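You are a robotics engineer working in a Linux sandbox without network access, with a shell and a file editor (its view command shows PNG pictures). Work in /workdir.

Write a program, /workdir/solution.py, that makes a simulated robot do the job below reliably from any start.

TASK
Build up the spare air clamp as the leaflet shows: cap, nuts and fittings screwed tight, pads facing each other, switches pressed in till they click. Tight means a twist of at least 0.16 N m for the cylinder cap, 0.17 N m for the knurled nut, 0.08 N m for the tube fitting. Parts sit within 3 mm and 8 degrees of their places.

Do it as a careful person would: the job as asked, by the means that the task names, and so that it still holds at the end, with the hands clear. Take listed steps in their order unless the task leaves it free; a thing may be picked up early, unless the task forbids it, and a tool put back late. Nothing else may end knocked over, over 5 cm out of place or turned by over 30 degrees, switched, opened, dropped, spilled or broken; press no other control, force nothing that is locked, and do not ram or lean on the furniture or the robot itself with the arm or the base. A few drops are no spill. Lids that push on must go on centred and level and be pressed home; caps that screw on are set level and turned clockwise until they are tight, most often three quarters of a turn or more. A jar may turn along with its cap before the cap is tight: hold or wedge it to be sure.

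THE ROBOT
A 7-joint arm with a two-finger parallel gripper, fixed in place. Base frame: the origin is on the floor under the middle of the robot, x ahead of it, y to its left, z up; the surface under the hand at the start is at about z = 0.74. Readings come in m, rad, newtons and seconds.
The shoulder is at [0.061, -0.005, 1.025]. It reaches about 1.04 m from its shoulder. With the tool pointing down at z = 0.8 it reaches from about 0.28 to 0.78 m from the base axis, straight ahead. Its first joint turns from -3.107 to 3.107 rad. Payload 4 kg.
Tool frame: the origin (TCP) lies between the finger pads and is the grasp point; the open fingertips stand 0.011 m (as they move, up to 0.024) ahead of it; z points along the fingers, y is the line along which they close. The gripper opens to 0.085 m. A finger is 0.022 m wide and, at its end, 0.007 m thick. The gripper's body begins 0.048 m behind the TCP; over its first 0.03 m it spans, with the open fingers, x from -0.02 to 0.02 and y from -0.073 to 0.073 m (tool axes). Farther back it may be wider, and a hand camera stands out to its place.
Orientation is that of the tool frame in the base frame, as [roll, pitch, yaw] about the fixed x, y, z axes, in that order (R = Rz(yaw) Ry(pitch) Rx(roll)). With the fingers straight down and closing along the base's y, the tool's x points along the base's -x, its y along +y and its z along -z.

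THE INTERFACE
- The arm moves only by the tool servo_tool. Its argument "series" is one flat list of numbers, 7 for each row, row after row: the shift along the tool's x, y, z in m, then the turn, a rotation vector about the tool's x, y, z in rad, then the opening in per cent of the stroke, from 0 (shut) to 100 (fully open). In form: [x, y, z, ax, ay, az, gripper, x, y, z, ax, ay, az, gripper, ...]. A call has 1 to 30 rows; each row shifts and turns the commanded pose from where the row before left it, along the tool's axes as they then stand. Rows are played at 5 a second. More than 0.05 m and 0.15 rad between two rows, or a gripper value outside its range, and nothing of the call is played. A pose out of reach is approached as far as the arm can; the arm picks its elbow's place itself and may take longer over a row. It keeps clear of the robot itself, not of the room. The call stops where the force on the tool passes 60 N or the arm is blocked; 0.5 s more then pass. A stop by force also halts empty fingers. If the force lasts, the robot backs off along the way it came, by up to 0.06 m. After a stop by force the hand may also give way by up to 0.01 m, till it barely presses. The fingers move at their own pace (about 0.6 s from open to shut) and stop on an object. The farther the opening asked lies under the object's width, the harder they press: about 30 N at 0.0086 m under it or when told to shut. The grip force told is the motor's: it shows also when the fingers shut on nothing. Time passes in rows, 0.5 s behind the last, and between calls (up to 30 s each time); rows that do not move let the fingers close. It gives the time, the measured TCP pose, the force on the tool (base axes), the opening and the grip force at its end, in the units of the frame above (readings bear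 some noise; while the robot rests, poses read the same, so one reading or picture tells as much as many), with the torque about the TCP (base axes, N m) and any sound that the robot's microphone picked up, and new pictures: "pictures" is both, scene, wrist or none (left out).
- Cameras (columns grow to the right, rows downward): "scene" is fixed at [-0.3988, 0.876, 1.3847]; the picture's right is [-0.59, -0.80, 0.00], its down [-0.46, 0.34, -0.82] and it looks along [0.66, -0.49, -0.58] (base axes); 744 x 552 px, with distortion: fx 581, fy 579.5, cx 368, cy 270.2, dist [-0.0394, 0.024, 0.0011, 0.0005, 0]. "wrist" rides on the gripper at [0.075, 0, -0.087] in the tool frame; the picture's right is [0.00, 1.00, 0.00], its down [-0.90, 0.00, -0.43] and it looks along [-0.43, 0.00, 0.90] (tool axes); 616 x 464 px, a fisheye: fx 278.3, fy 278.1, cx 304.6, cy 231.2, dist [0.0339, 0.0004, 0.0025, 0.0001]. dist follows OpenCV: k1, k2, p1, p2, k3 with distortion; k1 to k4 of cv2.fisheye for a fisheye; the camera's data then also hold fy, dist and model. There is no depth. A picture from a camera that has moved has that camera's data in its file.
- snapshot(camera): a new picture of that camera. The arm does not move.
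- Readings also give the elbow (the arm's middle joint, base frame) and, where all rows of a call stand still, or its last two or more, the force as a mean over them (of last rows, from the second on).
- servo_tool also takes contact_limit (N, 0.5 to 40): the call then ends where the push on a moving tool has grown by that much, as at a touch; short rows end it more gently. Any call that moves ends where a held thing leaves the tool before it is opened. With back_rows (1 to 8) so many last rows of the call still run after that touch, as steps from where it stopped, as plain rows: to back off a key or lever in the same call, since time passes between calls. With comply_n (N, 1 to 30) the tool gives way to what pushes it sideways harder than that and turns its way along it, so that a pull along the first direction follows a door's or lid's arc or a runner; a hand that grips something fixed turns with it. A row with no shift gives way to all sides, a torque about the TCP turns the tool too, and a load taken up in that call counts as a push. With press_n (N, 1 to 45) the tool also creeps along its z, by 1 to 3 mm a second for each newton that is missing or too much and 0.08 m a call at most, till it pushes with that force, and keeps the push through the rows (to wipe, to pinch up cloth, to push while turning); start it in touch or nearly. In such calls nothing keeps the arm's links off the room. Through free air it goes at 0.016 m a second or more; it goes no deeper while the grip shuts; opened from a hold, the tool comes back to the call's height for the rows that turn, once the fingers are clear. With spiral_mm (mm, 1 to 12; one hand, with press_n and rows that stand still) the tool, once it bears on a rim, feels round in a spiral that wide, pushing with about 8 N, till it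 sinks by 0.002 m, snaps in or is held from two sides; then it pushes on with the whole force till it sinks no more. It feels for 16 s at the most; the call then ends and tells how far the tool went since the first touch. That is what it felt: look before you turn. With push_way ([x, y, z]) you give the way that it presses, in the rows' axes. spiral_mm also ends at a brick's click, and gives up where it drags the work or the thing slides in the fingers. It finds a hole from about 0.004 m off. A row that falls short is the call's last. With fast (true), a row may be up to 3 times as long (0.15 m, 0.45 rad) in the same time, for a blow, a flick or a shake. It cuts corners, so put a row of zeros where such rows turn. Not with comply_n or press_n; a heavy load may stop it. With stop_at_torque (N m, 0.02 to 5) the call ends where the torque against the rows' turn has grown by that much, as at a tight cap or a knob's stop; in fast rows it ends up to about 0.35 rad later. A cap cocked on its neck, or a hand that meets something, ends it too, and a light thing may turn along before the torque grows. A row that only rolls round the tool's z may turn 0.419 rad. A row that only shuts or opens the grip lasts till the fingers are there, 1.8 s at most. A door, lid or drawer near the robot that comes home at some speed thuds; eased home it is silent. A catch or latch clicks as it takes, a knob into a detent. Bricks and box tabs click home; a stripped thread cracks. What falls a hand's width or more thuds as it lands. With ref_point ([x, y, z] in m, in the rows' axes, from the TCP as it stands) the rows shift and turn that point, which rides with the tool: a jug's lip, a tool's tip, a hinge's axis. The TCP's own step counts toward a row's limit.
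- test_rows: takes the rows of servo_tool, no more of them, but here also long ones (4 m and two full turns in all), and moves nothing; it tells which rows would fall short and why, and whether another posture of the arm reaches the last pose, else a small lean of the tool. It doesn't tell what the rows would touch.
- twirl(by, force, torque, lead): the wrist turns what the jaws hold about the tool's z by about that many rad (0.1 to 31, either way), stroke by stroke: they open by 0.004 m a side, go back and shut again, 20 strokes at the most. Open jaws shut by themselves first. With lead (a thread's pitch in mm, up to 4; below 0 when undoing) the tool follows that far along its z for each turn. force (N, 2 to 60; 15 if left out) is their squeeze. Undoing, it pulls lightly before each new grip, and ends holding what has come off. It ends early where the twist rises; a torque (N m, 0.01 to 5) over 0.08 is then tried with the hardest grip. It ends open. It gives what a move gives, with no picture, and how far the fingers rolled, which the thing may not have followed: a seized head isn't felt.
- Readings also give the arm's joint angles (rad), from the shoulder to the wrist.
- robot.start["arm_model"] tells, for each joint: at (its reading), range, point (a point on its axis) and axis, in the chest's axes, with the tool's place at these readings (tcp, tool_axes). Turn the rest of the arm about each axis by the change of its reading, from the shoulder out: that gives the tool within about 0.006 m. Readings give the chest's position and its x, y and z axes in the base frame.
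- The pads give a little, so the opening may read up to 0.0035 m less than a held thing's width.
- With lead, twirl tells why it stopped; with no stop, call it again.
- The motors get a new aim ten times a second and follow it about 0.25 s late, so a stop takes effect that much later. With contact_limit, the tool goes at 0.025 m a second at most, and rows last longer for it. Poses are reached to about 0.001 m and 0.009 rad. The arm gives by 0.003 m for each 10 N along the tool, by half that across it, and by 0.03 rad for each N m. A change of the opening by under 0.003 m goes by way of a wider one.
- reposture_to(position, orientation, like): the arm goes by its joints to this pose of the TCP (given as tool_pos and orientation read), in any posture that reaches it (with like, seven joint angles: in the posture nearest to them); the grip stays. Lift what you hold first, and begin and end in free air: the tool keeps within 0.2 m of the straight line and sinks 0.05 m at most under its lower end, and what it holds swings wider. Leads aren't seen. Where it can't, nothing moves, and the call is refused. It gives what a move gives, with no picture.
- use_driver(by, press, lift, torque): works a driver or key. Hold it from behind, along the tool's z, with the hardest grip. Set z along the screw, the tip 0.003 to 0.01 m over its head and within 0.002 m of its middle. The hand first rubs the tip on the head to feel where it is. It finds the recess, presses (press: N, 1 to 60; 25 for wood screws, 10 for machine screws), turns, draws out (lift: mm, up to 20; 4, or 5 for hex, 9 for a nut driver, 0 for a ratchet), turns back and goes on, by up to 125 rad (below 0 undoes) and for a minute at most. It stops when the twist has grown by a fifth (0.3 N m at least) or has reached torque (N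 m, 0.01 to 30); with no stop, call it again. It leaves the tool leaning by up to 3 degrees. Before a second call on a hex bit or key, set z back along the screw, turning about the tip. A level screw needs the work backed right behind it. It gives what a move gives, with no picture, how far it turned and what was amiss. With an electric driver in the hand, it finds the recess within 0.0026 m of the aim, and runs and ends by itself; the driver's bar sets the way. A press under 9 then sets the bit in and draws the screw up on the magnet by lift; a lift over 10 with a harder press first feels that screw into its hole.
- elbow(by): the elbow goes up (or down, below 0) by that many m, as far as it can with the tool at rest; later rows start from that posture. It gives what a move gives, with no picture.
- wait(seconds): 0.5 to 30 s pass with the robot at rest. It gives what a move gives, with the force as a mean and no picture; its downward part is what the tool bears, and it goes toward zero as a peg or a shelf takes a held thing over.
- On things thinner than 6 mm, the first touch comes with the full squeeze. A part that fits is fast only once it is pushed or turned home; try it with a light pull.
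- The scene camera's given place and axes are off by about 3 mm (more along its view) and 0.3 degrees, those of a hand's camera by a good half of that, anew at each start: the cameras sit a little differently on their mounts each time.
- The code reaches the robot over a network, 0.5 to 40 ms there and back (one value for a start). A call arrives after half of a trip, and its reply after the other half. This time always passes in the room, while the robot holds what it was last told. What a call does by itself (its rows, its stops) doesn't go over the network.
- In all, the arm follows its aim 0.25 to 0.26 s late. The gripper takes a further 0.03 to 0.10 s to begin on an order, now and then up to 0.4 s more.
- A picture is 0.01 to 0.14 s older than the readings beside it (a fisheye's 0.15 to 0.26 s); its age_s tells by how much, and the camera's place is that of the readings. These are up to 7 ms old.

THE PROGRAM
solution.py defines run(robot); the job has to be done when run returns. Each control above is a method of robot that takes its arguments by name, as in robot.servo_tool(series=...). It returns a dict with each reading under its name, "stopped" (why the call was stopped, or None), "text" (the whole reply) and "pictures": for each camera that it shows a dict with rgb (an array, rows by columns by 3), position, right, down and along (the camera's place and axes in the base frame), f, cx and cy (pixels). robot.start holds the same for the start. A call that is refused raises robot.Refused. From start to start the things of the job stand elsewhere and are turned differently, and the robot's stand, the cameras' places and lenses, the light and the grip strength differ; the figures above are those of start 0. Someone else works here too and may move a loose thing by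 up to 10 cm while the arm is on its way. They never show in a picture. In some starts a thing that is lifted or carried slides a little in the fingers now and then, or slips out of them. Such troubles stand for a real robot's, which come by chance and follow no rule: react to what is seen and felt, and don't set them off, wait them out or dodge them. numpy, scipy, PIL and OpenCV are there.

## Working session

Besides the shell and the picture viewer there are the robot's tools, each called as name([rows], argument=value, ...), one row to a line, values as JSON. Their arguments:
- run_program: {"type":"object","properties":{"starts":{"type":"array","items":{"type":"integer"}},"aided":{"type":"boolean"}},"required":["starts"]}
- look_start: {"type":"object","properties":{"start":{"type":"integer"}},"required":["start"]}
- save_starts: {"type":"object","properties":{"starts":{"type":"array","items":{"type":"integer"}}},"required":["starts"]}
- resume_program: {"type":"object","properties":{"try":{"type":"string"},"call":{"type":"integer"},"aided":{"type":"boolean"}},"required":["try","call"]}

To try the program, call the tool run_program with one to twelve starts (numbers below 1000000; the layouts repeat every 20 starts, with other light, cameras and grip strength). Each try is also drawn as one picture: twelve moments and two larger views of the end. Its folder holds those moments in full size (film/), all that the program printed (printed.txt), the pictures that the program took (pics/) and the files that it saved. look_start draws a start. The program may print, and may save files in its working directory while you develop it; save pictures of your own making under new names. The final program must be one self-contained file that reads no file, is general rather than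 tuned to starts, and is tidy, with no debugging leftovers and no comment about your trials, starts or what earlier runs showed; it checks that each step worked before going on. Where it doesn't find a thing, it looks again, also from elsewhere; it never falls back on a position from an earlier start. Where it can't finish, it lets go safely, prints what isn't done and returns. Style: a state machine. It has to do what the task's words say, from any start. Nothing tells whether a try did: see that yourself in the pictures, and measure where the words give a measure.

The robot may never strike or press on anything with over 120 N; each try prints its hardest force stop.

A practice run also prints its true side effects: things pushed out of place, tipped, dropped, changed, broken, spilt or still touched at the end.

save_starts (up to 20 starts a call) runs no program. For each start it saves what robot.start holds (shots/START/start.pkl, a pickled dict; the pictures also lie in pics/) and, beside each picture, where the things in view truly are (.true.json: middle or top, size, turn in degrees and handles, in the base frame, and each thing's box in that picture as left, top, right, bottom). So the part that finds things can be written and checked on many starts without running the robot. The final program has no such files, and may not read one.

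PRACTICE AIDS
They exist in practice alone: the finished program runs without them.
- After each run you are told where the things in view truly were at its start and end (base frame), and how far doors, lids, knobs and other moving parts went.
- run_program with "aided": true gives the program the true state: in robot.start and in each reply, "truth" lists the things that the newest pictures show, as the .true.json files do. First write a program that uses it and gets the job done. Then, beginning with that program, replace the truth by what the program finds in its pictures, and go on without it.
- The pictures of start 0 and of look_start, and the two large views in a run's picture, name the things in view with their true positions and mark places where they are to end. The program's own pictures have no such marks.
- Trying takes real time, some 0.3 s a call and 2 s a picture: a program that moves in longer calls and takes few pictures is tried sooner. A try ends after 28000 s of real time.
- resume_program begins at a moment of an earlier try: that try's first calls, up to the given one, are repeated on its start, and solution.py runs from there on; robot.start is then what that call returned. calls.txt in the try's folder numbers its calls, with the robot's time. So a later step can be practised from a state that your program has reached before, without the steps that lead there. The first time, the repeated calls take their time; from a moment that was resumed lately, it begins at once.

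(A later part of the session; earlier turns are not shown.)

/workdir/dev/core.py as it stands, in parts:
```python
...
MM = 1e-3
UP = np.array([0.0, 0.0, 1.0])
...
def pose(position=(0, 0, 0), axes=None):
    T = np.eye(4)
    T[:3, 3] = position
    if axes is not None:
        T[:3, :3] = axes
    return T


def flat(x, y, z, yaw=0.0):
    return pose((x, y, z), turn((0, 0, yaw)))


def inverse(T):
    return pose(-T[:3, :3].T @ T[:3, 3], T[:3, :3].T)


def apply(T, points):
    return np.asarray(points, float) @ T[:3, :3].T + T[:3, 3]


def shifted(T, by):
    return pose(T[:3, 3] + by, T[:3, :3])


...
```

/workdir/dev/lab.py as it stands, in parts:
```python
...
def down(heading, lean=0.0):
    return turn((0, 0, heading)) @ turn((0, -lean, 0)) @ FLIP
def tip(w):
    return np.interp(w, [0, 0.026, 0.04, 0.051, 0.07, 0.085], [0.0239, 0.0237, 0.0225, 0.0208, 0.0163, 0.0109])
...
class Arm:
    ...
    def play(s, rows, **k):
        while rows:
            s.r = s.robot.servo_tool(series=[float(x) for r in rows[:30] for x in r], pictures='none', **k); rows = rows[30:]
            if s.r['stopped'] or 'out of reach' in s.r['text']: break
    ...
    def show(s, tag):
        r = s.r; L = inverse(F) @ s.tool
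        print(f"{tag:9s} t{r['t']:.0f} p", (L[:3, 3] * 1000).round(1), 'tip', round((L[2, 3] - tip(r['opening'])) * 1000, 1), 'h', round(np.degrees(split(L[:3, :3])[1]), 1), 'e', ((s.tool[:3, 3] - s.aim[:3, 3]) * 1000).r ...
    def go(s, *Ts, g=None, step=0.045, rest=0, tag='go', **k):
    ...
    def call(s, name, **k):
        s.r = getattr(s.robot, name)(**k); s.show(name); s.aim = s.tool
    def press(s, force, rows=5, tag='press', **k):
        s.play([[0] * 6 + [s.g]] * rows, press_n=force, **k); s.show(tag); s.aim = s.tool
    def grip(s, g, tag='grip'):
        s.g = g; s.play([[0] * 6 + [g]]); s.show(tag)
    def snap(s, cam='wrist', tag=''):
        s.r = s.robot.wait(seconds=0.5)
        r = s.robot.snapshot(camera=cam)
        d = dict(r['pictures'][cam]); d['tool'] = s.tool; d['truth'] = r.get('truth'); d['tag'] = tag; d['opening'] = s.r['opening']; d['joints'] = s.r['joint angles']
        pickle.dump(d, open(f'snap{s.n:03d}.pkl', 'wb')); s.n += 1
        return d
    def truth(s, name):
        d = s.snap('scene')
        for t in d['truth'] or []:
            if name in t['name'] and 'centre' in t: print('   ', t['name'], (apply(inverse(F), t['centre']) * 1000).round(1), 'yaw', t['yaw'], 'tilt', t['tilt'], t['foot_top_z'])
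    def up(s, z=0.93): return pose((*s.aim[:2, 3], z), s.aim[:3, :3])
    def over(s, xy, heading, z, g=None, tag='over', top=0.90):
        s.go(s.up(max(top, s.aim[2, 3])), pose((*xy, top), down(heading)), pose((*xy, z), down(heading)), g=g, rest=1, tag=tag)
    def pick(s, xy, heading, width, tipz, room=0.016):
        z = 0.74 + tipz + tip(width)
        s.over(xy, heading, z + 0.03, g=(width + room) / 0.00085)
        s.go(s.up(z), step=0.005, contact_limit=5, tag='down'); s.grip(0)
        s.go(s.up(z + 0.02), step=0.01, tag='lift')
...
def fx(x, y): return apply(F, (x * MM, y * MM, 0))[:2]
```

resume_program(try="008_start19", call=33, aided=true)

```text
start 19: the program ran to its end; ended at 100 s after 50 calls; force stops 0; side effects: clamp cap is still touched; picture: runs/010_start19/film.png
truly, at the start (base frame, m): brass piston middle [0.499, 0.544, 0.765], turned -160.0 degrees; piston spring middle [0.413, 0.204, 0.747], turned -83.0 degrees; clamp jaw middle [0.552, 0.461, 0.767], turned -115.0 degrees; grip pad middle [0.468, 0.084, 0.759], turned -92.0 degrees; clamp jaw middle [0.402, 0.361, 0.767], turned 172.0 degrees; grip pad middle [0.378, 0.004, 0.759], turned -155.0 degrees; cylinder cap middle [0.518, 0.138, 0.747], turned 82.0 degrees; knurled nut middle [0.523, 0.011, 0.747], turned -166.0 degrees; tube fitting middle [0.627, 0.085, 0.755], turned 80.0 degrees; reed switch middle [0.37, 0.197, 0.759], turned -90.0 degrees; knurled nut middle [0.607, 0.151, 0.747], turned -50.0 degrees; tube fitting middle [0.313, 0.28, 0.755], turned -99.0 degrees; reed switch middle [0.37, 0.157, 0.759], turned -90.0 degrees; red plug middle [0.518, -0.101, 0.746], turned -90.0 degrees; red lead middle [0.411, -0.123, 0.743]; leaflet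 middle [0.776, 0.274, 0.873], turned -88.0 degrees
truly, at the end (base frame, m): brass piston middle [0.53, 0.288, 0.791], turned -161.0 degrees; clamp jaw middle [0.552, 0.461, 0.767], turned -115.0 degrees; grip pad middle [0.468, 0.084, 0.759], turned -92.0 degrees; clamp jaw middle [0.402, 0.361, 0.767], turned 172.0 degrees; grip pad middle [0.378, 0.004, 0.759], turned -155.0 degrees; cylinder cap middle [0.529, 0.288, 0.803], turned 75.0 degrees; knurled nut middle [0.523, 0.011, 0.747], turned -166.0 degrees; tube fitting middle [0.627, 0.085, 0.755], turned 80.0 degrees; reed switch middle [0.37, 0.197, 0.759], turned -90.0 degrees; knurled nut middle [0.607, 0.151, 0.747], turned -50.0 degrees; tube fitting middle [0.313, 0.28, 0.755], turned -99.0 degrees; reed switch middle [0.37, 0.157, 0.759], turned -90.0 degrees; leaflet middle [0.776, 0.274, 0.873], turned -88.0 degrees; red plug middle [0.518, -0.101, 0.746], turned -90.0 degrees; red lead middle [0.411, -0.123, 0.743]; red plug middle [0.518, -0.145, 0.746], turned -90.0 degrees
```

```bash
cd /workdir; grep -v '^$' runs/010*/printed.txt | sed 's/the force on the tool changed by as much as was asked; the commanded pose now lies on the row.s line, as far along as the tool got/TOUCH/'; cat runs/010*/calls.txt | tail -8
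```

```text
insert    t45 p [-0.  -0.1 83.9] tip 60.1 h 180.0 e [ 0.  -0.1 -0. ] [2. 2. 2.] F [-0.3, -0.5, 0.6] [0.0, 0.02, 0.01] o 0.0123 38.0 stopped in row 17: TOUCH
insert    t46 p [-0.  -0.1 83.9] tip 60.1 h 180.0 e [ 0.  -0.1  0. ] [2. 2. 2.] F [-1.1, -0.4, 0.0] [-0.04, 0.04, -0.01] o 0.0123 38.4 stopped in row 3: TOUCH
insert    t48 p [-0.  -0.1 83.9] tip 60.1 h 180.0 e [ 0.  -0.1  0. ] [2. 2. 2.] F [-0.3, -0.5, 1.0] [0.01, 0.07, 0.01] o 0.0123 38.0 stopped in row 3: TOUCH
    brass piston [ 0.2  0.4 51. ] yaw -161.0 tilt 0 [0.766, 0.816]
grip      t50 p [ 0.4 -0.  83.9] tip 60.2 h 180.0 e [0.4 0.  0. ] [2. 2. 2.] F [0.2, 0.0, -1.3] [-0.01, 0.01, 0.01] o 0.0207 0.1 mean force: [-0.27, 0.24, -0.05]
go        t51 p [  0.2   0.5 119.1] tip 95.4 h 180.0 e [ 0.2  0.5 -0.9] [4. 0. 2.] F [-0.2, -0.2, 0.5] [-0.02, 0.03, 0.0] o 0.0207 0.1 
    brass piston [ 0.2  0.4 51. ] yaw -161.0 tilt 0 [0.766, 0.816]
over      t55 p [-119.1  -83.4   56.7] tip 33.7 h 180.0 e [-2.1 -0.1 -1.1] [2. 2. 2.] F [0.5, -0.5, -0.1] [-0.03, -0.02, -0.02] o 0.0339 0.0 
down      t57 p [-117.5  -83.2   28. ] tip 5.0 h 180.0 e [-0.5  0.1  0.2] [2. 2. 2.] F [0.3, -0.1, 0.3] [0.02, 0.0, 0.03] o 0.0339 0.0 
grip      t58 p [-117.4  -83.1   28.1] tip 4.3 h 180.0 e [-0.4  0.2  0.3] [2. 2. 2.] F [-0.1, -0.5, -1.0] [-0.01, 0.01, 0.04] o 0.0174 37.8 mean force: [-0.18, 0.02, -0.23]
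lift      t59 p [-117.4  -82.7   46.8] tip 23.0 h 180.0 e [-0.4  0.6 -1. ] [2. 2. 2.] F [0.4, 0.2, -0.5] [0.04, 0.06, -0.01] o 0.0174 37.5 
    piston spring [-117.   -82.3   27. ] yaw -83.0 tilt 0 [0.759, 0.774]
over      t64 p [  2.   -0.3 109.9] tip 86.1 h 180.0 e [ 2.  -0.3 -0.9] [2. 2. 2.] F [-0.7, 0.7, -0.6] [0.02, -0.02, 0.04] o 0.0174 37.3 
insert    t71 p [ 0.1 -0.  80.5] tip 56.7 h 180.0 e [ 0.1  0.  -1.3] [2. 2. 2.] F [-0.5, 0.6, 0.1] [0.03, -0.05, -0.02] o 0.0174 37.6 
    brass piston [ 0.2  0.4 51. ] yaw -161.0 tilt 0 [0.766, 0.816]
    piston spring [ 0.2  0.4 60. ] yaw -83.0 tilt 0 [0.793, 0.808]
grip      t74 p [ 0.2  0.1 80.8] tip 57.2 h 180.0 e [ 0.2  0.1 -1. ] [2. 2. 2.] F [0.1, 0.0, -0.4] [-0.04, 0.01, 0.01] o 0.0277 0.1 mean force: [0.03, -0.16, -0.01]
go        t75 p [  0.5   1.  119. ] tip 95.4 h 179.9 e [ 0.5  1.  -1. ] [ 2.  2. -0.] F [0.1, -0.6, 0.2] [-0.01, -0.03, -0.02] o 0.0277 0.1 
    brass piston [ 0.2  0.4 51. ] yaw -161.0 tilt 0 [0.766, 0.816]
    piston spring [ 0.2  0.4 47. ] yaw -79.0 tilt 0 [0.78, 0.795]
over      t80 p [ -11.9 -149.4   53.4] tip 35.4 h 180.0 e [ 0.2  0.2 -1.2] [2. 4. 2.] F [-1.0, -1.0, 0.2] [0.01, -0.01, 0.01] o 0.063 0.1 
down      t81 p [ -12.6 -148.5   24.3] tip 6.3 h 180.0 e [-0.5  1.1 -0.3] [2. 4. 2.] F [0.4, 0.5, 0.4] [0.01, -0.01, 0.05] o 0.063 0.0 
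grip      t83 p [ -12.1 -149.2   24.4] tip 2.8 h 180.0 e [ 0.   0.4 -0.2] [2. 2. 2.] F [0.3, 0.0, 0.7] [-0.04, 0.03, 0.02] o 0.0456 38.4 mean force: [0.15, -0.16, 0.12]
lift      t84 p [ -11.1 -148.1   43.9] tip 22.3 h 180.0 e [ 1.   1.5 -0.7] [2. 2. 2.] F [-0.3, 0.2, -0.6] [-0.01, 0.0, 0.0] o 0.0456 37.4 
    cylinder cap [ -12.1 -148.6   26. ] yaw 82.0 tilt 0 [0.759, 0.773]
over      t88 p [  0.1   1.  108.4] tip 86.6 h 180.0 e [ 0.1  1.  -0.2] [2. 2. 2.] F [0.5, -0.1, -0.4] [0.01, 0.03, -0.04] o 0.0444 35.3 
insert    t98 p [-0.1  0.3 80.2] tip 58.4 h 179.9 e [-0.1  0.3 -0. ] [-4. -0. -0.] F [-0.3, 0.4, 0.0] [-0.02, 0.0, -0.01] o 0.0444 35.5 stopped in row 5: TOUCH
    cylinder cap [-0.8  0.4 63. ] yaw 75.0 tilt 0 [0.796, 0.81]
76 89.5 s wait
77 89.6 s snapshot
78 96.1 s servo_tool
79 97.7 s servo_tool
80 98.7 s wait
81 98.8 s snapshot
82 99.8 s wait
83 99.9 s snapshot
```

```bash
cd /workdir; cat > show.sh <<'E'
#!/bin/bash
d=$(ls -d /workdir/runs/${1}* | tail -1); echo $d
grep -v '^$' $d/printed.txt | sed 's/the force on the tool changed by as much as was asked; the commanded pose now lies on the row.s line, as far along as the tool got/TOUCH/' | tail -${2:-70}; tail -1 $d/calls.txt
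E
chmod +x show.sh; cat > dev/e6.py <<'E'
def run(robot):
    a = Arm(robot); a.g = 0; H = -np.pi
    a.press(5, rows=5)
    for k in range(4):
        a.play([[0, 0, 0, 0, 0, 0.135, 0]] * 4, press_n=5, stop_at_torque=0.25); a.show('turn')
    a.truth('cap')
    a.aim = a.tool
    a.call('twirl', by=3.0, force=15, torque=0.25, lead=1.5); a.truth('cap')
    a.call('twirl', by=12.0, force=15, torque=0.25, lead=1.5); a.truth('cap')
    print('\n' * 3000)
E
cat dev/core.py dev/lab.py dev/e6.py > solution.py
```

```text
(no output)
```

resume_program(try="010_start19", call=79, aided=true)

```text
start 19: the program ran to its end; ended at 191 s after 13 calls; force stops 0; side effects: none; picture: runs/011_start19/film.png
truly, at the start (base frame, m): brass piston middle [0.499, 0.544, 0.765], turned -160.0 degrees; piston spring middle [0.413, 0.204, 0.747], turned -83.0 degrees; clamp jaw middle [0.552, 0.461, 0.767], turned -115.0 degrees; grip pad middle [0.468, 0.084, 0.759], turned -92.0 degrees; clamp jaw middle [0.402, 0.361, 0.767], turned 172.0 degrees; grip pad middle [0.378, 0.004, 0.759], turned -155.0 degrees; cylinder cap middle [0.518, 0.138, 0.747], turned 82.0 degrees; knurled nut middle [0.523, 0.011, 0.747], turned -166.0 degrees; tube fitting middle [0.627, 0.085, 0.755], turned 80.0 degrees; reed switch middle [0.37, 0.197, 0.759], turned -90.0 degrees; knurled nut middle [0.607, 0.151, 0.747], turned -50.0 degrees; tube fitting middle [0.313, 0.28, 0.755], turned -99.0 degrees; reed switch middle [0.37, 0.157, 0.759], turned -90.0 degrees; red plug middle [0.518, -0.101, 0.746], turned -90.0 degrees; red lead middle [0.411, -0.123, 0.743]; leaflet middle [0.776, 0.274, 0.873], turned -88.0 degrees
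truly, at the end (base frame, m): brass piston middle [0.53, 0.288, 0.791], turned -161.0 degrees; clamp jaw middle [0.552, 0.461, 0.767], turned -115.0 degrees; grip pad middle [0.468, 0.084, 0.759], turned -92.0 degrees; clamp jaw middle [0.402, 0.361, 0.767], turned 172.0 degrees; grip pad middle [0.378, 0.004, 0.759], turned -155.0 degrees; cylinder cap middle [0.53, 0.287, 0.795], turned 173.0 degrees; knurled nut middle [0.523, 0.011, 0.747], turned -166.0 degrees; tube fitting middle [0.627, 0.085, 0.755], turned 80.0 degrees; reed switch middle [0.37, 0.197, 0.759], turned -90.0 degrees; knurled nut middle [0.607, 0.151, 0.747], turned -50.0 degrees; tube fitting middle [0.313, 0.28, 0.755], turned -99.0 degrees; reed switch middle [0.37, 0.157, 0.759], turned -90.0 degrees; leaflet middle [0.776, 0.274, 0.873], turned -88.0 degrees; red plug middle [0.518, -0.101, 0.746], turned -90.0 degrees; red lead middle [0.411, -0.123, 0.743]; red plug middle [0.518, -0.145, 0.746], turned -90.0 degrees
```

```bash
cd /workdir; ./show.sh 011
```

```text
/workdir/runs/011_start19
press     t99 p [ 0.2 -0.5 77. ] tip 55.3 h 180.0 e [-0.1 -0.7 -2.4] [-3. -2.  0.] F [-1.7, -4.3, 5.4] [-0.07, 0.01, 0.0] o 0.0455 37.3 mean force: [-1.2, -3.95, 3.32]
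turn      t100 p [ 0.2 -0.4 76.9] tip 55.2 h 149.3 e [ 0.   0.1 -0.1] [  -2.   -2. -536.] F [-1.4, -4.2, 6.6] [0.04, 0.03, 0.04] o 0.0455 37.7 
turn      t102 p [ 0.2 -0.4 76.8] tip 55.1 h 118.3 e [ 0.   0.1 -0.2] [   -1.    -2. -1077.] F [-2.0, -5.0, 5.6] [0.03, 0.04, 0.04] o 0.0455 37.5 
turn      t103 p [ 0.2 -0.4 76.7] tip 55.0 h 87.4 e [ 0.   0.1 -0.3] [   -2.    -4. -1616.] F [-1.7, -4.1, 4.5] [0.02, 0.02, 0.03] o 0.0455 38.0 
turn      t105 p [ 0.2 -0.4 76.6] tip 55.0 h 56.3 e [ 0.   0.1 -0.4] [   -6.    -5. -2159.] F [-0.9, -3.8, 3.5] [-0.03, 0.04, 0.01] o 0.0455 37.5 
    cylinder cap [ 0.2 -0.6 59. ] yaw -43.0 tilt 0 [0.792, 0.806]
twirl     t130 p [-0.3  0.2 76. ] tip 59.1 h 64.1 e [-0.5  0.6 -0.6] [ -6.  -5. 136.] F [0.1, -0.3, -0.7] [-0.01, -0.01, 0.0] o 0.0674 0.1 mean force: [0.24, -0.38, -0.12] | fingers rolled: 3.002 | strokes: 3
    cylinder cap [ 0.2 -0.6 58. ] yaw 145.0 tilt 0 [0.791, 0.805]
twirl     t190 p [ 0.3  0.1 74.4] tip 57.6 h 96.3 e [ 0.6 -0.1 -1.6] [  5.  17. 562.] F [0.1, 1.2, 0.1] [-0.02, 0.0, -0.03] o 0.0679 0.0 mean force: [-0.16, -0.29, -0.22] | fingers rolled: 12.008 | strokes: 5
    cylinder cap [ 0.2 -0.6 55. ] yaw 173.0 tilt 0 [0.788, 0.802]
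92 191.1 s snapshot
```

```bash
cd /workdir; cat > dev/e6.py <<'E'
def run(robot):
    a = Arm(robot); H = -np.pi
    a.go(pose((*fx(0, 0), a.aim[2, 3]), down(-np.pi/2 - 0.5))); a.grip(0)
    a.aim = a.tool
    for k in range(22):
        a.play([[0, 0, 0.1*0.0015/6.28, 0, 0, 0.1, 0]] + [[0]*6+[0]]*2, stop_at_torque=0.3); a.show('turn')
        if abs(a.r['ft_torque'][2]) > 0.3 or a.r['stopped']: break
    a.truth('cap')
    print('\n' * 3000)
E
cat dev/core.py dev/lab.py dev/e6.py > solution.py
```

```text
(no output)
```

resume_program(try="011_start19", call=92, aided=true)

```text
start 19: the program ran to its end; ended at 217 s after 21 calls; force stops 0; side effects: clamp cap is still touched; picture: runs/012_start19/film.png
truly, at the start (base frame, m): brass piston middle [0.499, 0.544, 0.765], turned -160.0 degrees; piston spring middle [0.413, 0.204, 0.747], turned -83.0 degrees; clamp jaw middle [0.552, 0.461, 0.767], turned -115.0 degrees; grip pad middle [0.468, 0.084, 0.759], turned -92.0 degrees; clamp jaw middle [0.402, 0.361, 0.767], turned 172.0 degrees; grip pad middle [0.378, 0.004, 0.759], turned -155.0 degrees; cylinder cap middle [0.518, 0.138, 0.747], turned 82.0 degrees; knurled nut middle [0.523, 0.011, 0.747], turned -166.0 degrees; tube fitting middle [0.627, 0.085, 0.755], turned 80.0 degrees; reed switch middle [0.37, 0.197, 0.759], turned -90.0 degrees; knurled nut middle [0.607, 0.151, 0.747], turned -50.0 degrees; tube fitting middle [0.313, 0.28, 0.755], turned -99.0 degrees; reed switch middle [0.37, 0.157, 0.759], turned -90.0 degrees; red plug middle [0.518, -0.101, 0.746], turned -90.0 degrees; red lead middle [0.411, -0.123, 0.743]; leaflet middle [0.776, 0.274, 0.873], turned -88.0 degrees
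truly, at the end (base frame, m): brass piston middle [0.53, 0.288, 0.791], turned -161.0 degrees; clamp jaw middle [0.552, 0.461, 0.767], turned -115.0 degrees; grip pad middle [0.468, 0.084, 0.759], turned -92.0 degrees; clamp jaw middle [0.402, 0.361, 0.767], turned 172.0 degrees; grip pad middle [0.378, 0.004, 0.759], turned -155.0 degrees; cylinder cap middle [0.53, 0.287, 0.795], turned 83.0 degrees; knurled nut middle [0.523, 0.011, 0.747], turned -166.0 degrees; tube fitting middle [0.627, 0.085, 0.755], turned 80.0 degrees; reed switch middle [0.37, 0.197, 0.759], turned -90.0 degrees; knurled nut middle [0.607, 0.151, 0.747], turned -50.0 degrees; tube fitting middle [0.313, 0.28, 0.755], turned -99.0 degrees; reed switch middle [0.37, 0.157, 0.759], turned -90.0 degrees; leaflet middle [0.776, 0.274, 0.873], turned -88.0 degrees; red plug middle [0.518, -0.101, 0.746], turned -90.0 degrees; red lead middle [0.411, -0.123, 0.743]; red plug middle [0.518, -0.145, 0.746], turned -90.0 degrees
```

```bash
cd /workdir; ./show.sh 012
```

```text
/workdir/runs/012_start19
go        t195 p [ 0.6 -0.4 74. ] tip 57.0 h -118.8 e [ 0.6 -0.4  0.2] [-1. -1. -1.] F [0.4, 0.0, 0.4] [0.01, -0.01, 0.01] o 0.0671 0.1 
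grip      t197 p [ 0.2 -0.  74.3] tip 52.7 h -118.8 e [0.2 0.  0.5] [-0. -1. -1.] F [-3.4, -1.0, 2.1] [0.03, 0.0, 0.05] o 0.0457 37.8 mean force: [-1.57, -0.93, 1.43]
turn      t198 p [ 0.2 -0.1 74.3] tip 52.7 h -124.6 e [ 0.  -0.1  0. ] [   1.    1. -100.] F [0.2, 0.9, -0.1] [0.0, 0.0, 0.0] o 0.0457 36.8 mean force: [-0.5, 0.25, 0.32]
turn      t199 p [ 0.3 -0.1 74.3] tip 52.7 h -130.1 e [ 0.1 -0.1  0. ] [   0.    0. -197.] F [0.0, 0.1, 0.4] [0.01, -0.05, 0.01] o 0.0457 37.5 mean force: [0.29, -0.34, 0.34]
turn      t200 p [ 0.3 -0.1 74.2] tip 52.6 h -135.8 e [ 0.1 -0.1 -0.1] [   1.    1. -297.] F [-0.2, -0.2, 2.4] [-0.04, 0.01, 0.01] o 0.0457 37.1 mean force: [-0.41, -0.37, 1.95]
turn      t201 p [ 0.3 -0.1 74.2] tip 52.6 h -141.7 e [ 0.1 -0.1 -0.1] [   1.    1. -400.] F [0.0, 0.8, -0.3] [0.01, 0.01, -0.01] o 0.0457 37.7 mean force: [0.51, 0.24, 0.42]
turn      t202 p [ 0.4 -0.1 74.2] tip 52.6 h -147.4 e [ 0.2 -0.1 -0.1] [  -1.    2. -499.] F [-2.5, -1.1, 1.1] [-0.04, -0.03, 0.01] o 0.0457 37.8 mean force: [-2.26, -1.09, 0.35]
turn      t204 p [ 0.4 -0.2 74.2] tip 52.6 h -152.9 e [ 0.2 -0.2 -0.1] [  -2.    4. -595.] F [-1.8, -1.8, 0.8] [0.03, 0.0, 0.08] o 0.0457 37.7 mean force: [-1.95, -1.74, 0.81]
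turn      t205 p [ 0.5 -0.2 74.2] tip 52.6 h -158.8 e [ 0.3 -0.2 -0.1] [  -1.    3. -697.] F [-2.8, -1.8, 3.0] [-0.01, 0.04, 0.04] o 0.0457 37.7 mean force: [-2.91, -2.03, 2.2]
turn      t206 p [ 0.4 -0.3 74.1] tip 52.5 h -164.3 e [ 0.2 -0.3 -0.2] [   0.    0. -794.] F [-0.8, -0.4, 2.4] [-0.03, -0.01, -0.02] o 0.0457 37.2 mean force: [-1.24, -0.75, 2.1]
turn      t207 p [ 0.4 -0.3 74.1] tip 52.5 h -170.2 e [ 0.2 -0.3 -0.2] [  -1.   -1. -897.] F [-1.4, -0.2, 2.5] [-0.04, 0.01, 0.01] o 0.0457 38.3 mean force: [-0.49, -0.68, 2.67]
turn      t208 p [ 0.5 -0.3 74.1] tip 52.5 h -175.8 e [ 0.3 -0.3 -0.2] [  -2.    1. -995.] F [-1.9, -2.0, 0.9] [0.0, -0.04, 0.05] o 0.0457 37.2 mean force: [-1.61, -1.31, 0.83]
turn      t209 p [ 0.5 -0.4 74.1] tip 52.5 h 178.4 e [ 0.3 -0.4 -0.2] [   -1.    -1. -1096.] F [0.3, -1.2, 2.6] [-0.04, 0.0, 0.0] o 0.0457 37.7 mean force: [-0.86, -0.18, 1.78]
turn      t210 p [ 0.5 -0.4 74.1] tip 52.5 h 172.8 e [ 0.3 -0.4 -0.2] [   -1.    -0. -1194.] F [-1.5, -0.2, 2.0] [-0.06, 0.0, 0.08] o 0.0457 37.8 mean force: [-0.46, -0.15, 2.84]
turn      t212 p [ 0.5 -0.5 74.1] tip 52.5 h 167.1 e [ 0.3 -0.5 -0.2] [   -1.    -0. -1293.] F [-0.7, -1.0, 2.3] [0.0, 0.01, 0.13] o 0.0457 37.3 mean force: [-0.7, -0.18, 3.03]
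turn      t213 p [ 0.5 -0.5 74. ] tip 52.4 h 161.6 e [ 0.3 -0.5 -0.3] [   -1.    -0. -1388.] F [-0.1, -0.4, 2.4] [-0.01, 0.01, 0.17] o 0.0457 37.6 mean force: [-0.19, -0.7, 2.84]
turn      t214 p [ 0.6 -0.5 74.2] tip 52.6 h 155.7 e [ 0.4 -0.5 -0.1] [   -1.    -0. -1492.] F [0.2, -0.2, -0.3] [-0.02, 0.01, 0.28] o 0.0457 37.4 mean force: [0.71, -0.64, 0.16]
turn      t215 p [ 0.6 -0.5 74.2] tip 52.6 h 150.1 e [ 0.4 -0.5 -0.1] [   -1.    -0. -1590.] F [-1.6, -1.9, 0.3] [-0.11, 0.17, 0.26] o 0.0457 38.0 mean force: [-2.03, -1.21, 0.9]
turn      t216 p [ 1.7 -1.2 74.2] tip 52.6 h 146.8 e [ 1.5 -1.2 -0.1] [   -1.    -2. -1647.] F [-0.1, -2.2, 0.5] [0.07, -0.03, -0.24] o 0.0457 37.9 stopped in row 2: the torque grew by the amount asked; the commanded pose is now the measured one
    cylinder cap [ 0.2 -0.6 55. ] yaw 83.0 tilt 0 [0.788, 0.802]
113 217.2 s snapshot
```

```bash
cd /workdir
cat > dev/e6.py <<'E'
def run(robot):
    a = Arm(robot); H = -np.pi
    a.grip(70); a.go(a.up(0.88))
    for (x, y, yaw), s in (((0.552, 0.461, -115), 1), ((0.402, 0.361, 172), -1)):
        J = flat(x, y, 0.74, np.radians(yaw))
        a.pick(apply(J, (-0.0228, 0, 0))[:2], np.radians(yaw + 180), 0.026, 0.036); a.snap(tag='jaw held'); a.truth('jaw')
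        a.over(fx(0, s * 39.2), np.radians(-90 * s + 0.13), 0.74 + 0.078 + 0.036 + tip(0.026)); a.snap(tag='jaw hover'); a.truth('jaw')
        a.go(a.up(0.74 + 0.044 + 0.036 + tip(0.026)), step=0.002, contact_limit=6, tag='insert'); a.truth('jaw')
        a.grip(45); a.go(a.up(0.9)); a.snap(tag='jaw on'); a.truth('jaw')
    a.pick((0.523, 0.011), H, 0.024, 0.004); a.snap(tag='nut held'); a.truth('nut')
    a.over(fx(0, 78), np.radians(-90 + 30), 0.74 + 0.078 + 0.004 + tip(0.024)); a.snap(tag='nut hover'); a.truth('nut')
    a.go(a.up(0.74 + 0.056 + 0.004 + tip(0.026)), step=0.002, contact_limit=4, tag='insert'); a.truth('nut')
    a.press(4, rows=5)
    for k in range(2):
        a.play([[0, 0, 0, 0, 0, 0.13, 0]] * 4, press_n=4); a.show('turn')
    a.truth('nut')
    print('\n' * 3000)
E
cat dev/core.py dev/lab.py dev/e6.py > solution.py
```

```text
(no output)
```

resume_program(try="012_start19", call=110, aided=true)

```text
start 19: the program ran to its end; ended at 299 s after 69 calls; force stops 0; side effects: clamp nut is still touched; picture: runs/013_start19/film.png
truly, at the start (base frame, m): brass piston middle [0.499, 0.544, 0.765], turned -160.0 degrees; piston spring middle [0.413, 0.204, 0.747], turned -83.0 degrees; clamp jaw middle [0.552, 0.461, 0.767], turned -115.0 degrees; grip pad middle [0.468, 0.084, 0.759], turned -92.0 degrees; clamp jaw middle [0.402, 0.361, 0.767], turned 172.0 degrees; grip pad middle [0.378, 0.004, 0.759], turned -155.0 degrees; cylinder cap middle [0.518, 0.138, 0.747], turned 82.0 degrees; knurled nut middle [0.523, 0.011, 0.747], turned -166.0 degrees; tube fitting middle [0.627, 0.085, 0.755], turned 80.0 degrees; reed switch middle [0.37, 0.197, 0.759], turned -90.0 degrees; knurled nut middle [0.607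, 0.151, 0.747], turned -50.0 degrees; tube fitting middle [0.313, 0.28, 0.755], turned -99.0 degrees; reed switch middle [0.37, 0.157, 0.759], turned -90.0 degrees; red plug middle [0.518, -0.101, 0.746], turned -90.0 degrees; red lead middle [0.411, -0.123, 0.743]; leaflet middle [0.776, 0.274, 0.873], turned -88.0 degrees
truly, at the end (base frame, m): brass piston middle [0.53, 0.288, 0.791], turned -161.0 degrees; clamp jaw middle [0.53, 0.33, 0.825], turned 97.0 degrees; grip pad middle [0.468, 0.084, 0.759], turned -92.0 degrees; clamp jaw middle [0.53, 0.225, 0.815], turned -89.0 degrees; grip pad middle [0.378, 0.004, 0.759], turned -155.0 degrees; cylinder cap middle [0.53, 0.287, 0.795], turned 82.0 degrees; knurled nut middle [0.529, 0.366, 0.826], turned -105.0 degrees; tube fitting middle [0.627, 0.085, 0.755], turned 80.0 degrees; reed switch middle [0.37, 0.197, 0.759], turned -90.0 degrees; knurled nut middle [0.607, 0.151, 0.747], turned -50.0 degrees; tube fitting middle [0.313, 0.28, 0.755], turned -99.0 degrees; reed switch middle [0.37, 0.157, 0.759], turned -90.0 degrees; leaflet middle [0.776, 0.274, 0.873], turned -88.0 degrees
```

```bash
cd /workdir; ./show.sh 013
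```

```text
/workdir/runs/013_start19
grip      t216 p [ 1.4 -0.  74.2] tip 55.4 h 149.4 e [0.9 0.6 0.2] [ 4. -8. -9.] F [0.4, -1.0, -0.2] [-0.01, -0.03, 0.02] o 0.0596 0.2 mean force: [-0.38, -0.5, 0.24]
go        t217 p [  1.7  -1.  141.8] tip 123.0 h 149.6 e [ 1.2 -0.4  1.8] [ 5. -9. -7.] F [0.3, 0.2, -0.1] [-0.01, -0.02, 0.0] o 0.0596 0.0 
over      t221 p [ 32.3 195.2  89.6] tip 67.5 h 64.6 e [ 0.1  1.2 -0.1] [ 4. -4. -5.] F [-1.3, -0.5, 0.8] [0.0, -0.01, 0.01] o 0.0424 0.0 
down      t222 p [ 34.  194.4  59.9] tip 37.8 h 64.6 e [1.8 0.4 0.2] [ 4. -4. -5.] F [-1.1, -0.2, -0.3] [0.03, -0.02, 0.03] o 0.0424 0.0 
grip      t224 p [ 34.  194.4  60.7] tip 37.0 h 64.6 e [1.8 0.4 1. ] [ 4. -4. -5.] F [-0.7, 0.1, -0.3] [0.03, 0.04, 0.02] o 0.0258 37.8 mean force: [-0.05, -0.05, 0.01]
lift      t225 p [ 33.8 195.   80.3] tip 56.6 h 64.5 e [1.6 1.  0.6] [ 4. -4. -7.] F [-0.4, 0.2, -1.0] [-0.03, 0.01, -0.03] o 0.0258 37.5 
    clamp jaw [ 22.6 173.3  46. ] yaw -116.0 tilt 0 [0.759, 0.813]
    clamp jaw [-127.6   73.7   27. ] yaw 172.0 tilt 0 [0.74, 0.794]
over      t235 p [ -0.   39.9 137.5] tip 113.8 h -90.1 e [-0.   0.7 -0.2] [ 3. -2. -2.] F [-0.1, 0.0, -0.3] [0.01, 0.01, 0.0] o 0.0258 37.6 mean force: [0.16, -0.1, -0.58]
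    clamp jaw [  0.3  64.4 104. ] yaw 89.0 tilt 1 [0.817, 0.871]
    clamp jaw [-127.6   73.7   27. ] yaw 172.0 tilt 0 [0.74, 0.794]
insert    t239 p [  0.4  39.5 129.8] tip 106.1 h -90.1 e [ 0.4  0.3 -0. ] [11. -2. -1.] F [-0.2, -0.3, -0.5] [0.03, 0.04, -0.03] o 0.0258 37.9 stopped in row 7: TOUCH
    clamp jaw [ 1.3 64.4 97. ] yaw 89.0 tilt 1 [0.809, 0.864]
    clamp jaw [-127.6   73.7   27. ] yaw 172.0 tilt 0 [0.74, 0.794]
grip      t241 p [  0.5  39.6 129.9] tip 107.3 h -90.5 e [0.5 0.4 0.1] [ 5. -5. -9.] F [-1.3, -0.6, -0.3] [-0.01, 0.01, 0.02] o 0.0383 0.0 mean force: [0.1, -0.2, -0.19]
go        t242 p [  0.6  38.5 158.2] tip 135.6 h -90.4 e [ 0.6 -0.7 -1.8] [ 6. -8. -7.] F [0.1, -0.3, -0.6] [0.0, -0.01, 0.01] o 0.0383 0.1 
    clamp jaw [ 0.3 46.4 85. ] yaw 88.0 tilt 28 [0.788, 0.862]
    clamp jaw [-127.6   73.7   27. ] yaw 172.0 tilt 0 [0.74, 0.794]
over      t248 p [-104.1   71.1   89.1] tip 67.0 h -8.4 e [ 0.9  0.7 -0.6] [ 5. -3. -5.] F [-0.3, -0.3, 0.8] [-0.01, -0.02, -0.01] o 0.0426 0.1 
down      t249 p [-104.6   71.5   59.5] tip 37.4 h -8.4 e [ 0.4  1.1 -0.2] [ 5. -3. -5.] F [0.4, 1.0, 0.4] [-0.04, -0.04, 0.01] o 0.0426 0.0 
grip      t250 p [-104.6   71.5   59.6] tip 35.9 h -8.4 e [ 0.4  1.1 -0.1] [ 5. -4. -5.] F [0.5, 1.2, -0.3] [0.01, 0.0, 0.02] o 0.0261 38.0 mean force: [0.1, 0.07, 0.31]
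lift      t251 p [-104.6   71.2   79.8] tip 56.1 h -8.5 e [0.4 0.8 0.1] [ 5. -4. -7.] F [-0.2, -1.6, -1.1] [-0.02, 0.0, 0.0] o 0.0261 38.0 
    clamp jaw [ 0.3 46.4 85. ] yaw 88.0 tilt 28 [0.788, 0.862]
    clamp jaw [-127.6   74.7   47. ] yaw 173.0 tilt 0 [0.76, 0.814]
over      t262 p [ -0.5 -40.8 137.8] tip 114.1 h 90.1 e [-0.5 -1.6  0.1] [ 5. -6.  2.] F [0.0, 0.3, 0.1] [-0.04, 0.01, 0.01] o 0.0261 38.0 
    clamp jaw [-0.7 43.4 85. ] yaw 97.0 tilt 26 [0.788, 0.861]
    clamp jaw [  0.1 -63.6 105. ] yaw -89.0 tilt 0 [0.818, 0.872]
insert    t269 p [  0.1 -39.4 107.7] tip 84.0 h 89.7 e [ 0.1 -0.2 -0. ] [ 4. -0. -4.] F [-0.2, -0.4, 0.2] [0.01, 0.05, -0.02] o 0.0261 37.9 stopped in row 17: TOUCH
    clamp jaw [-0.7 43.4 85. ] yaw 97.0 tilt 26 [0.788, 0.861]
    clamp jaw [  0.1 -62.6  75. ] yaw -89.0 tilt 0 [0.788, 0.842]
grip      t271 p [  0.1 -39.4 107.6] tip 85.0 h 89.9 e [ 0.1 -0.2 -0.1] [ 4. -0. -2.] F [-0.1, 0.3, -0.6] [0.03, 0.03, 0.0] o 0.0385 0.0 mean force: [-0.09, 0.0, 0.12]
go        t272 p [  0.4 -39.5 159.5] tip 136.9 h 89.9 e [ 0.4 -0.3 -0.5] [ 5. -2. -2.] F [-0.7, 0.1, -0.6] [-0.02, 0.0, -0.01] o 0.0385 0.0 
    clamp jaw [-0.7 43.4 85. ] yaw 97.0 tilt 26 [0.788, 0.861]
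    clamp jaw [  0.1 -62.6  75. ] yaw -89.0 tilt 0 [0.788, 0.842]
over      t278 p [  -7.6 -274.5   54.8] tip 32.4 h 179.6 e [-0.2  2.1 -2.9] [ 8. -3. -5.] F [0.1, 0.2, -1.0] [0.05, 0.02, 0.01] o 0.0404 0.0 
down      t280 p [  -7.8 -274.9   25.3] tip 2.9 h 179.5 e [-0.4  1.7 -2.4] [ 8. -2. -7.] F [0.2, 0.1, 0.4] [-0.02, 0.02, -0.03] o 0.0404 0.0 
grip      t281 p [  -7.6 -274.8   25.7] tip 2.0 h 179.5 e [-0.2  1.8 -2. ] [ 8. -3. -7.] F [0.5, 0.2, -0.1] [0.0, 0.0, 0.01] o 0.0233 38.1 mean force: [0.1, -0.05, 0.16]
lift      t282 p [  -8.6 -275.6   46.3] tip 22.6 h 179.5 e [-1.2  1.  -1.4] [ 8. -3. -7.] F [0.1, -0.3, -1.3] [0.02, 0.02, 0.01] o 0.0233 37.6 
    knurled nut [  -9.4 -275.6   28. ] yaw -165.0 tilt 2 [0.76, 0.775]
    knurled nut [  76.9 -136.8    7. ] yaw -50.0 tilt 0 [0.74, 0.754]
over      t289 p [ -2.2  77.6 105.8] tip 82.1 h -60.6 e [-2.2 -0.4  0.1] [ 9. -5. -7.] F [-0.2, -0.2, 0.1] [0.01, 0.01, 0.01] o 0.0233 38.7 
    knurled nut [-1.6 77.4 88. ] yaw -45.0 tilt 1 [0.82, 0.835]
    knurled nut [  76.9 -136.8    7. ] yaw -50.0 tilt 0 [0.74, 0.754]
insert    t292 p [ -0.9  78.3 104.6] tip 80.9 h -60.6 e [-0.9  0.3 -0. ] [ 9. -5. -7.] F [-0.6, -0.7, 1.0] [-0.01, 0.01, -0.02] o 0.0233 38.4 stopped in row 4: TOUCH
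    knurled nut [-0.6 78.4 86. ] yaw -45.0 tilt 1 [0.819, 0.833]
    knurled nut [  76.9 -136.8    7. ] yaw -50.0 tilt 0 [0.74, 0.754]
press     t295 p [ -0.5  78.4 104.4] tip 80.7 h -60.6 e [-0.5  0.4 -0.2] [ 9. -5. -7.] F [-1.3, -1.3, 3.3] [-0.04, -0.01, 0.0] o 0.0233 37.7 mean force: [-0.3, -0.65, 2.98]
turn      t296 p [  0.4  79.  104.4] tip 80.7 h -90.2 e [0.9 0.6 0. ] [   1.    5. -518.] F [1.2, -0.6, 4.0] [-0.01, 0.0, 0.04] o 0.0233 37.8 
turn      t298 p [  0.1  78.8 104.5] tip 80.8 h -120.0 e [0.6 0.4 0.1] [    5.     9. -1037.] F [0.6, 1.4, 3.2] [-0.01, -0.04, 0.01] o 0.0233 37.8 
    knurled nut [-0.6 78.4 86. ] yaw -105.0 tilt 2 [0.819, 0.833]
    knurled nut [  76.9 -136.8    7. ] yaw -50.0 tilt 0 [0.74, 0.754]
179 298.8 s snapshot
```

```bash
cd /workdir; sed -n '108,132p' runs/013*/calls.txt | tr '\n' ';'; cat >> dev/lab.py <<'E'
def where(a, name, near):
    d = a.snap()
    c = [apply(inverse(F), t['centre']) * 1000 for t in d['truth'] or [] if name in t['name'] and 'centre' in t]
    if not c: print('   none', name); return None
    ts = [t for t in d['truth'] if name in t['name'] and 'centre' in t]
    i = int(np.argmin([np.linalg.norm(p[:2] - near) for p in c])); print('   ', name, c[i].round(1), ts[i]['yaw'], ts[i]['tilt'], ts[i]['foot_top_z'])
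    return c[i]
def align(a, name, xy):
    a.go(shifted(a.aim, -UP * 0.004), step=0.001, tag='creep')
    c = where(a, name, xy)
    if c is not None: a.aim = shifted(a.aim, -np.r_[(np.array(xy) - c[:2]) * MM, 0]); a.goal = None
def roll(a, by, step, lead=0, g=None):
    n = int(np.ceil(abs(by) / step - 1e-6)); return [[0, 0, lead * by / n / 6.283, 0, 0, by / n, a.g if g is None else g]] * n
E
cat > dev/e6.py <<'E'
def put(a, name, xy, depth, limit=6):
    a.go(shifted(a.aim, -UP * 0.004), step=0.001, tag='creep')
    c = where(a, name, xy)
    off = np.r_[(np.array(xy) - c[:2]) * MM, 0] if c is not None else np.zeros(3)
    a.go(shifted(a.aim, off), shifted(a.aim, off - UP * depth), step=0.002, contact_limit=limit, tag='insert'); where(a, name, xy)
def run(robot):
    a = Arm(robot); H = -np.pi; a.g = 0
    put(a, 'jaw', (0, 62), 0.03)
    a.grip(45); a.go(a.up(0.9)); where(a, 'jaw', (0, 62))
    (x, y, yaw), s = (0.402, 0.361, 172), -1
    J = flat(x, y, 0.74, np.radians(yaw))
    a.pick(apply(J, (-0.0228, 0, 0))[:2], np.radians(yaw + 180), 0.026, 0.036)
    a.over(fx(0, s * 39.2), np.radians(-90 * s + 0.13), 0.74 + 0.082 + 0.036 + tip(0.026))
    put(a, 'jaw', (0, -62), 0.035)
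    a.grip(45); a.go(a.up(0.9))
    a.pick((0.523, 0.011), H, 0.024, 0.004); a.snap(tag='nut held')
    a.over(fx(0, 78), np.radians(-90 + 35), 0.74 + 0.080 + 0.004 + tip(0.024))
    put(a, 'nut', (0, 78), 0.02, 4)
    a.press(4, rows=5)
    for k in range(3):
        a.play(roll(a, 0.4, 0.14), press_n=4); a.show('turn')
    where(a, 'nut', (0, 78))
    for k in range(40):
        a.play([[0] * 6 + [37]] + roll(a, -1.2, 0.41, g=37) + [[0] * 6 + [37], [0] * 6 + [0]])
        a.play(roll(a, 1.2, 0.2, 0.001, g=0), stop_at_torque=0.08); a.show('stroke')
        if k % 6 == 5: where(a, 'nut', (0, 78))
        if a.r['stopped']: break
    where(a, 'nut', (0, 78))
    print('\n' * 3000)
E
cat dev/core.py dev/lab.py dev/e6.py > solution.py
```

```text
108 212.8 s servo_tool;109 213.9 s servo_tool;110 215.1 s servo_tool;111 216.0 s servo_tool;112 217.0 s servo_tool;113 220.8 s servo_tool;114 222.5 s servo_tool;115 224.0 s servo_tool;116 225.1 s servo_tool;117 226.1 s wait;118 226.2 s snapshot;119 227.2 s wait;120 227.3 s snapshot;121 234.1 s servo_tool;122 234.8 s servo_tool;123 235.9 s wait;124 235.9 s snapshot;125 237.0 s wait;126 237.0 s snapshot;127 239.1 s servo_tool;128 240.1 s wait;129 240.1 s snapshot;130 241.1 s servo_tool;131 241.9 s servo_tool;132 242.9 s wait;
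```

resume_program(try="013_start19", call=122, aided=true)

```text
start 19: the program ran to its end; ended at 465 s after 117 calls; force stops 0; side effects: clamp nut is still touched; picture: runs/014_start19/film.png
truly, at the start (base frame, m): brass piston middle [0.499, 0.544, 0.765], turned -160.0 degrees; piston spring middle [0.413, 0.204, 0.747], turned -83.0 degrees; clamp jaw middle [0.552, 0.461, 0.767], turned -115.0 degrees; grip pad middle [0.468, 0.084, 0.759], turned -92.0 degrees; clamp jaw middle [0.402, 0.361, 0.767], turned 172.0 degrees; grip pad middle [0.378, 0.004, 0.759], turned -155.0 degrees; cylinder cap middle [0.518, 0.138, 0.747], turned 82.0 degrees; knurled nut middle [0.523, 0.011, 0.747], turned -166.0 degrees; tube fitting middle [0.627, 0.085, 0.755], turned 80.0 degrees; reed switch middle [0.37, 0.197, 0.759], turned -90.0 degrees; knurled nut middle [0.607, 0.151, 0.747], turned -50.0 degrees; tube fitting middle [0.313, 0.28, 0.755], turned -99.0 degrees; reed switch middle [0.37, 0.157, 0.759], turned -90.0 degrees; red plug middle [0.518, -0.101, 0.746], turned -90.0 degrees; red lead middle [0.411, -0.123, 0.743]; leaflet middle [0.776, 0.274, 0.873], turned -88.0 degrees
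truly, at the end (base frame, m): brass piston middle [0.53, 0.288, 0.791], turned -161.0 degrees; clamp jaw middle [0.53, 0.349, 0.815], turned 92.0 degrees; grip pad middle [0.468, 0.084, 0.759], turned -92.0 degrees; clamp jaw middle [0.511, 0.154, 0.771], turned -112.0 degrees; grip pad middle [0.378, 0.004, 0.759], turned -155.0 degrees; cylinder cap middle [0.53, 0.287, 0.795], turned 82.0 degrees; knurled nut middle [0.53, 0.365, 0.803], turned -45.0 degrees; tube fitting middle [0.627, 0.085, 0.755], turned 80.0 degrees; reed switch middle [0.37, 0.197, 0.759], turned -90.0 degrees; knurled nut middle [0.607, 0.151, 0.747], turned -50.0 degrees; tube fitting middle [0.313, 0.28, 0.755], turned -99.0 degrees; reed switch middle [0.37, 0.157, 0.759], turned -90.0 degrees; leaflet middle [0.776, 0.274, 0.873], turned -88.0 degrees
```

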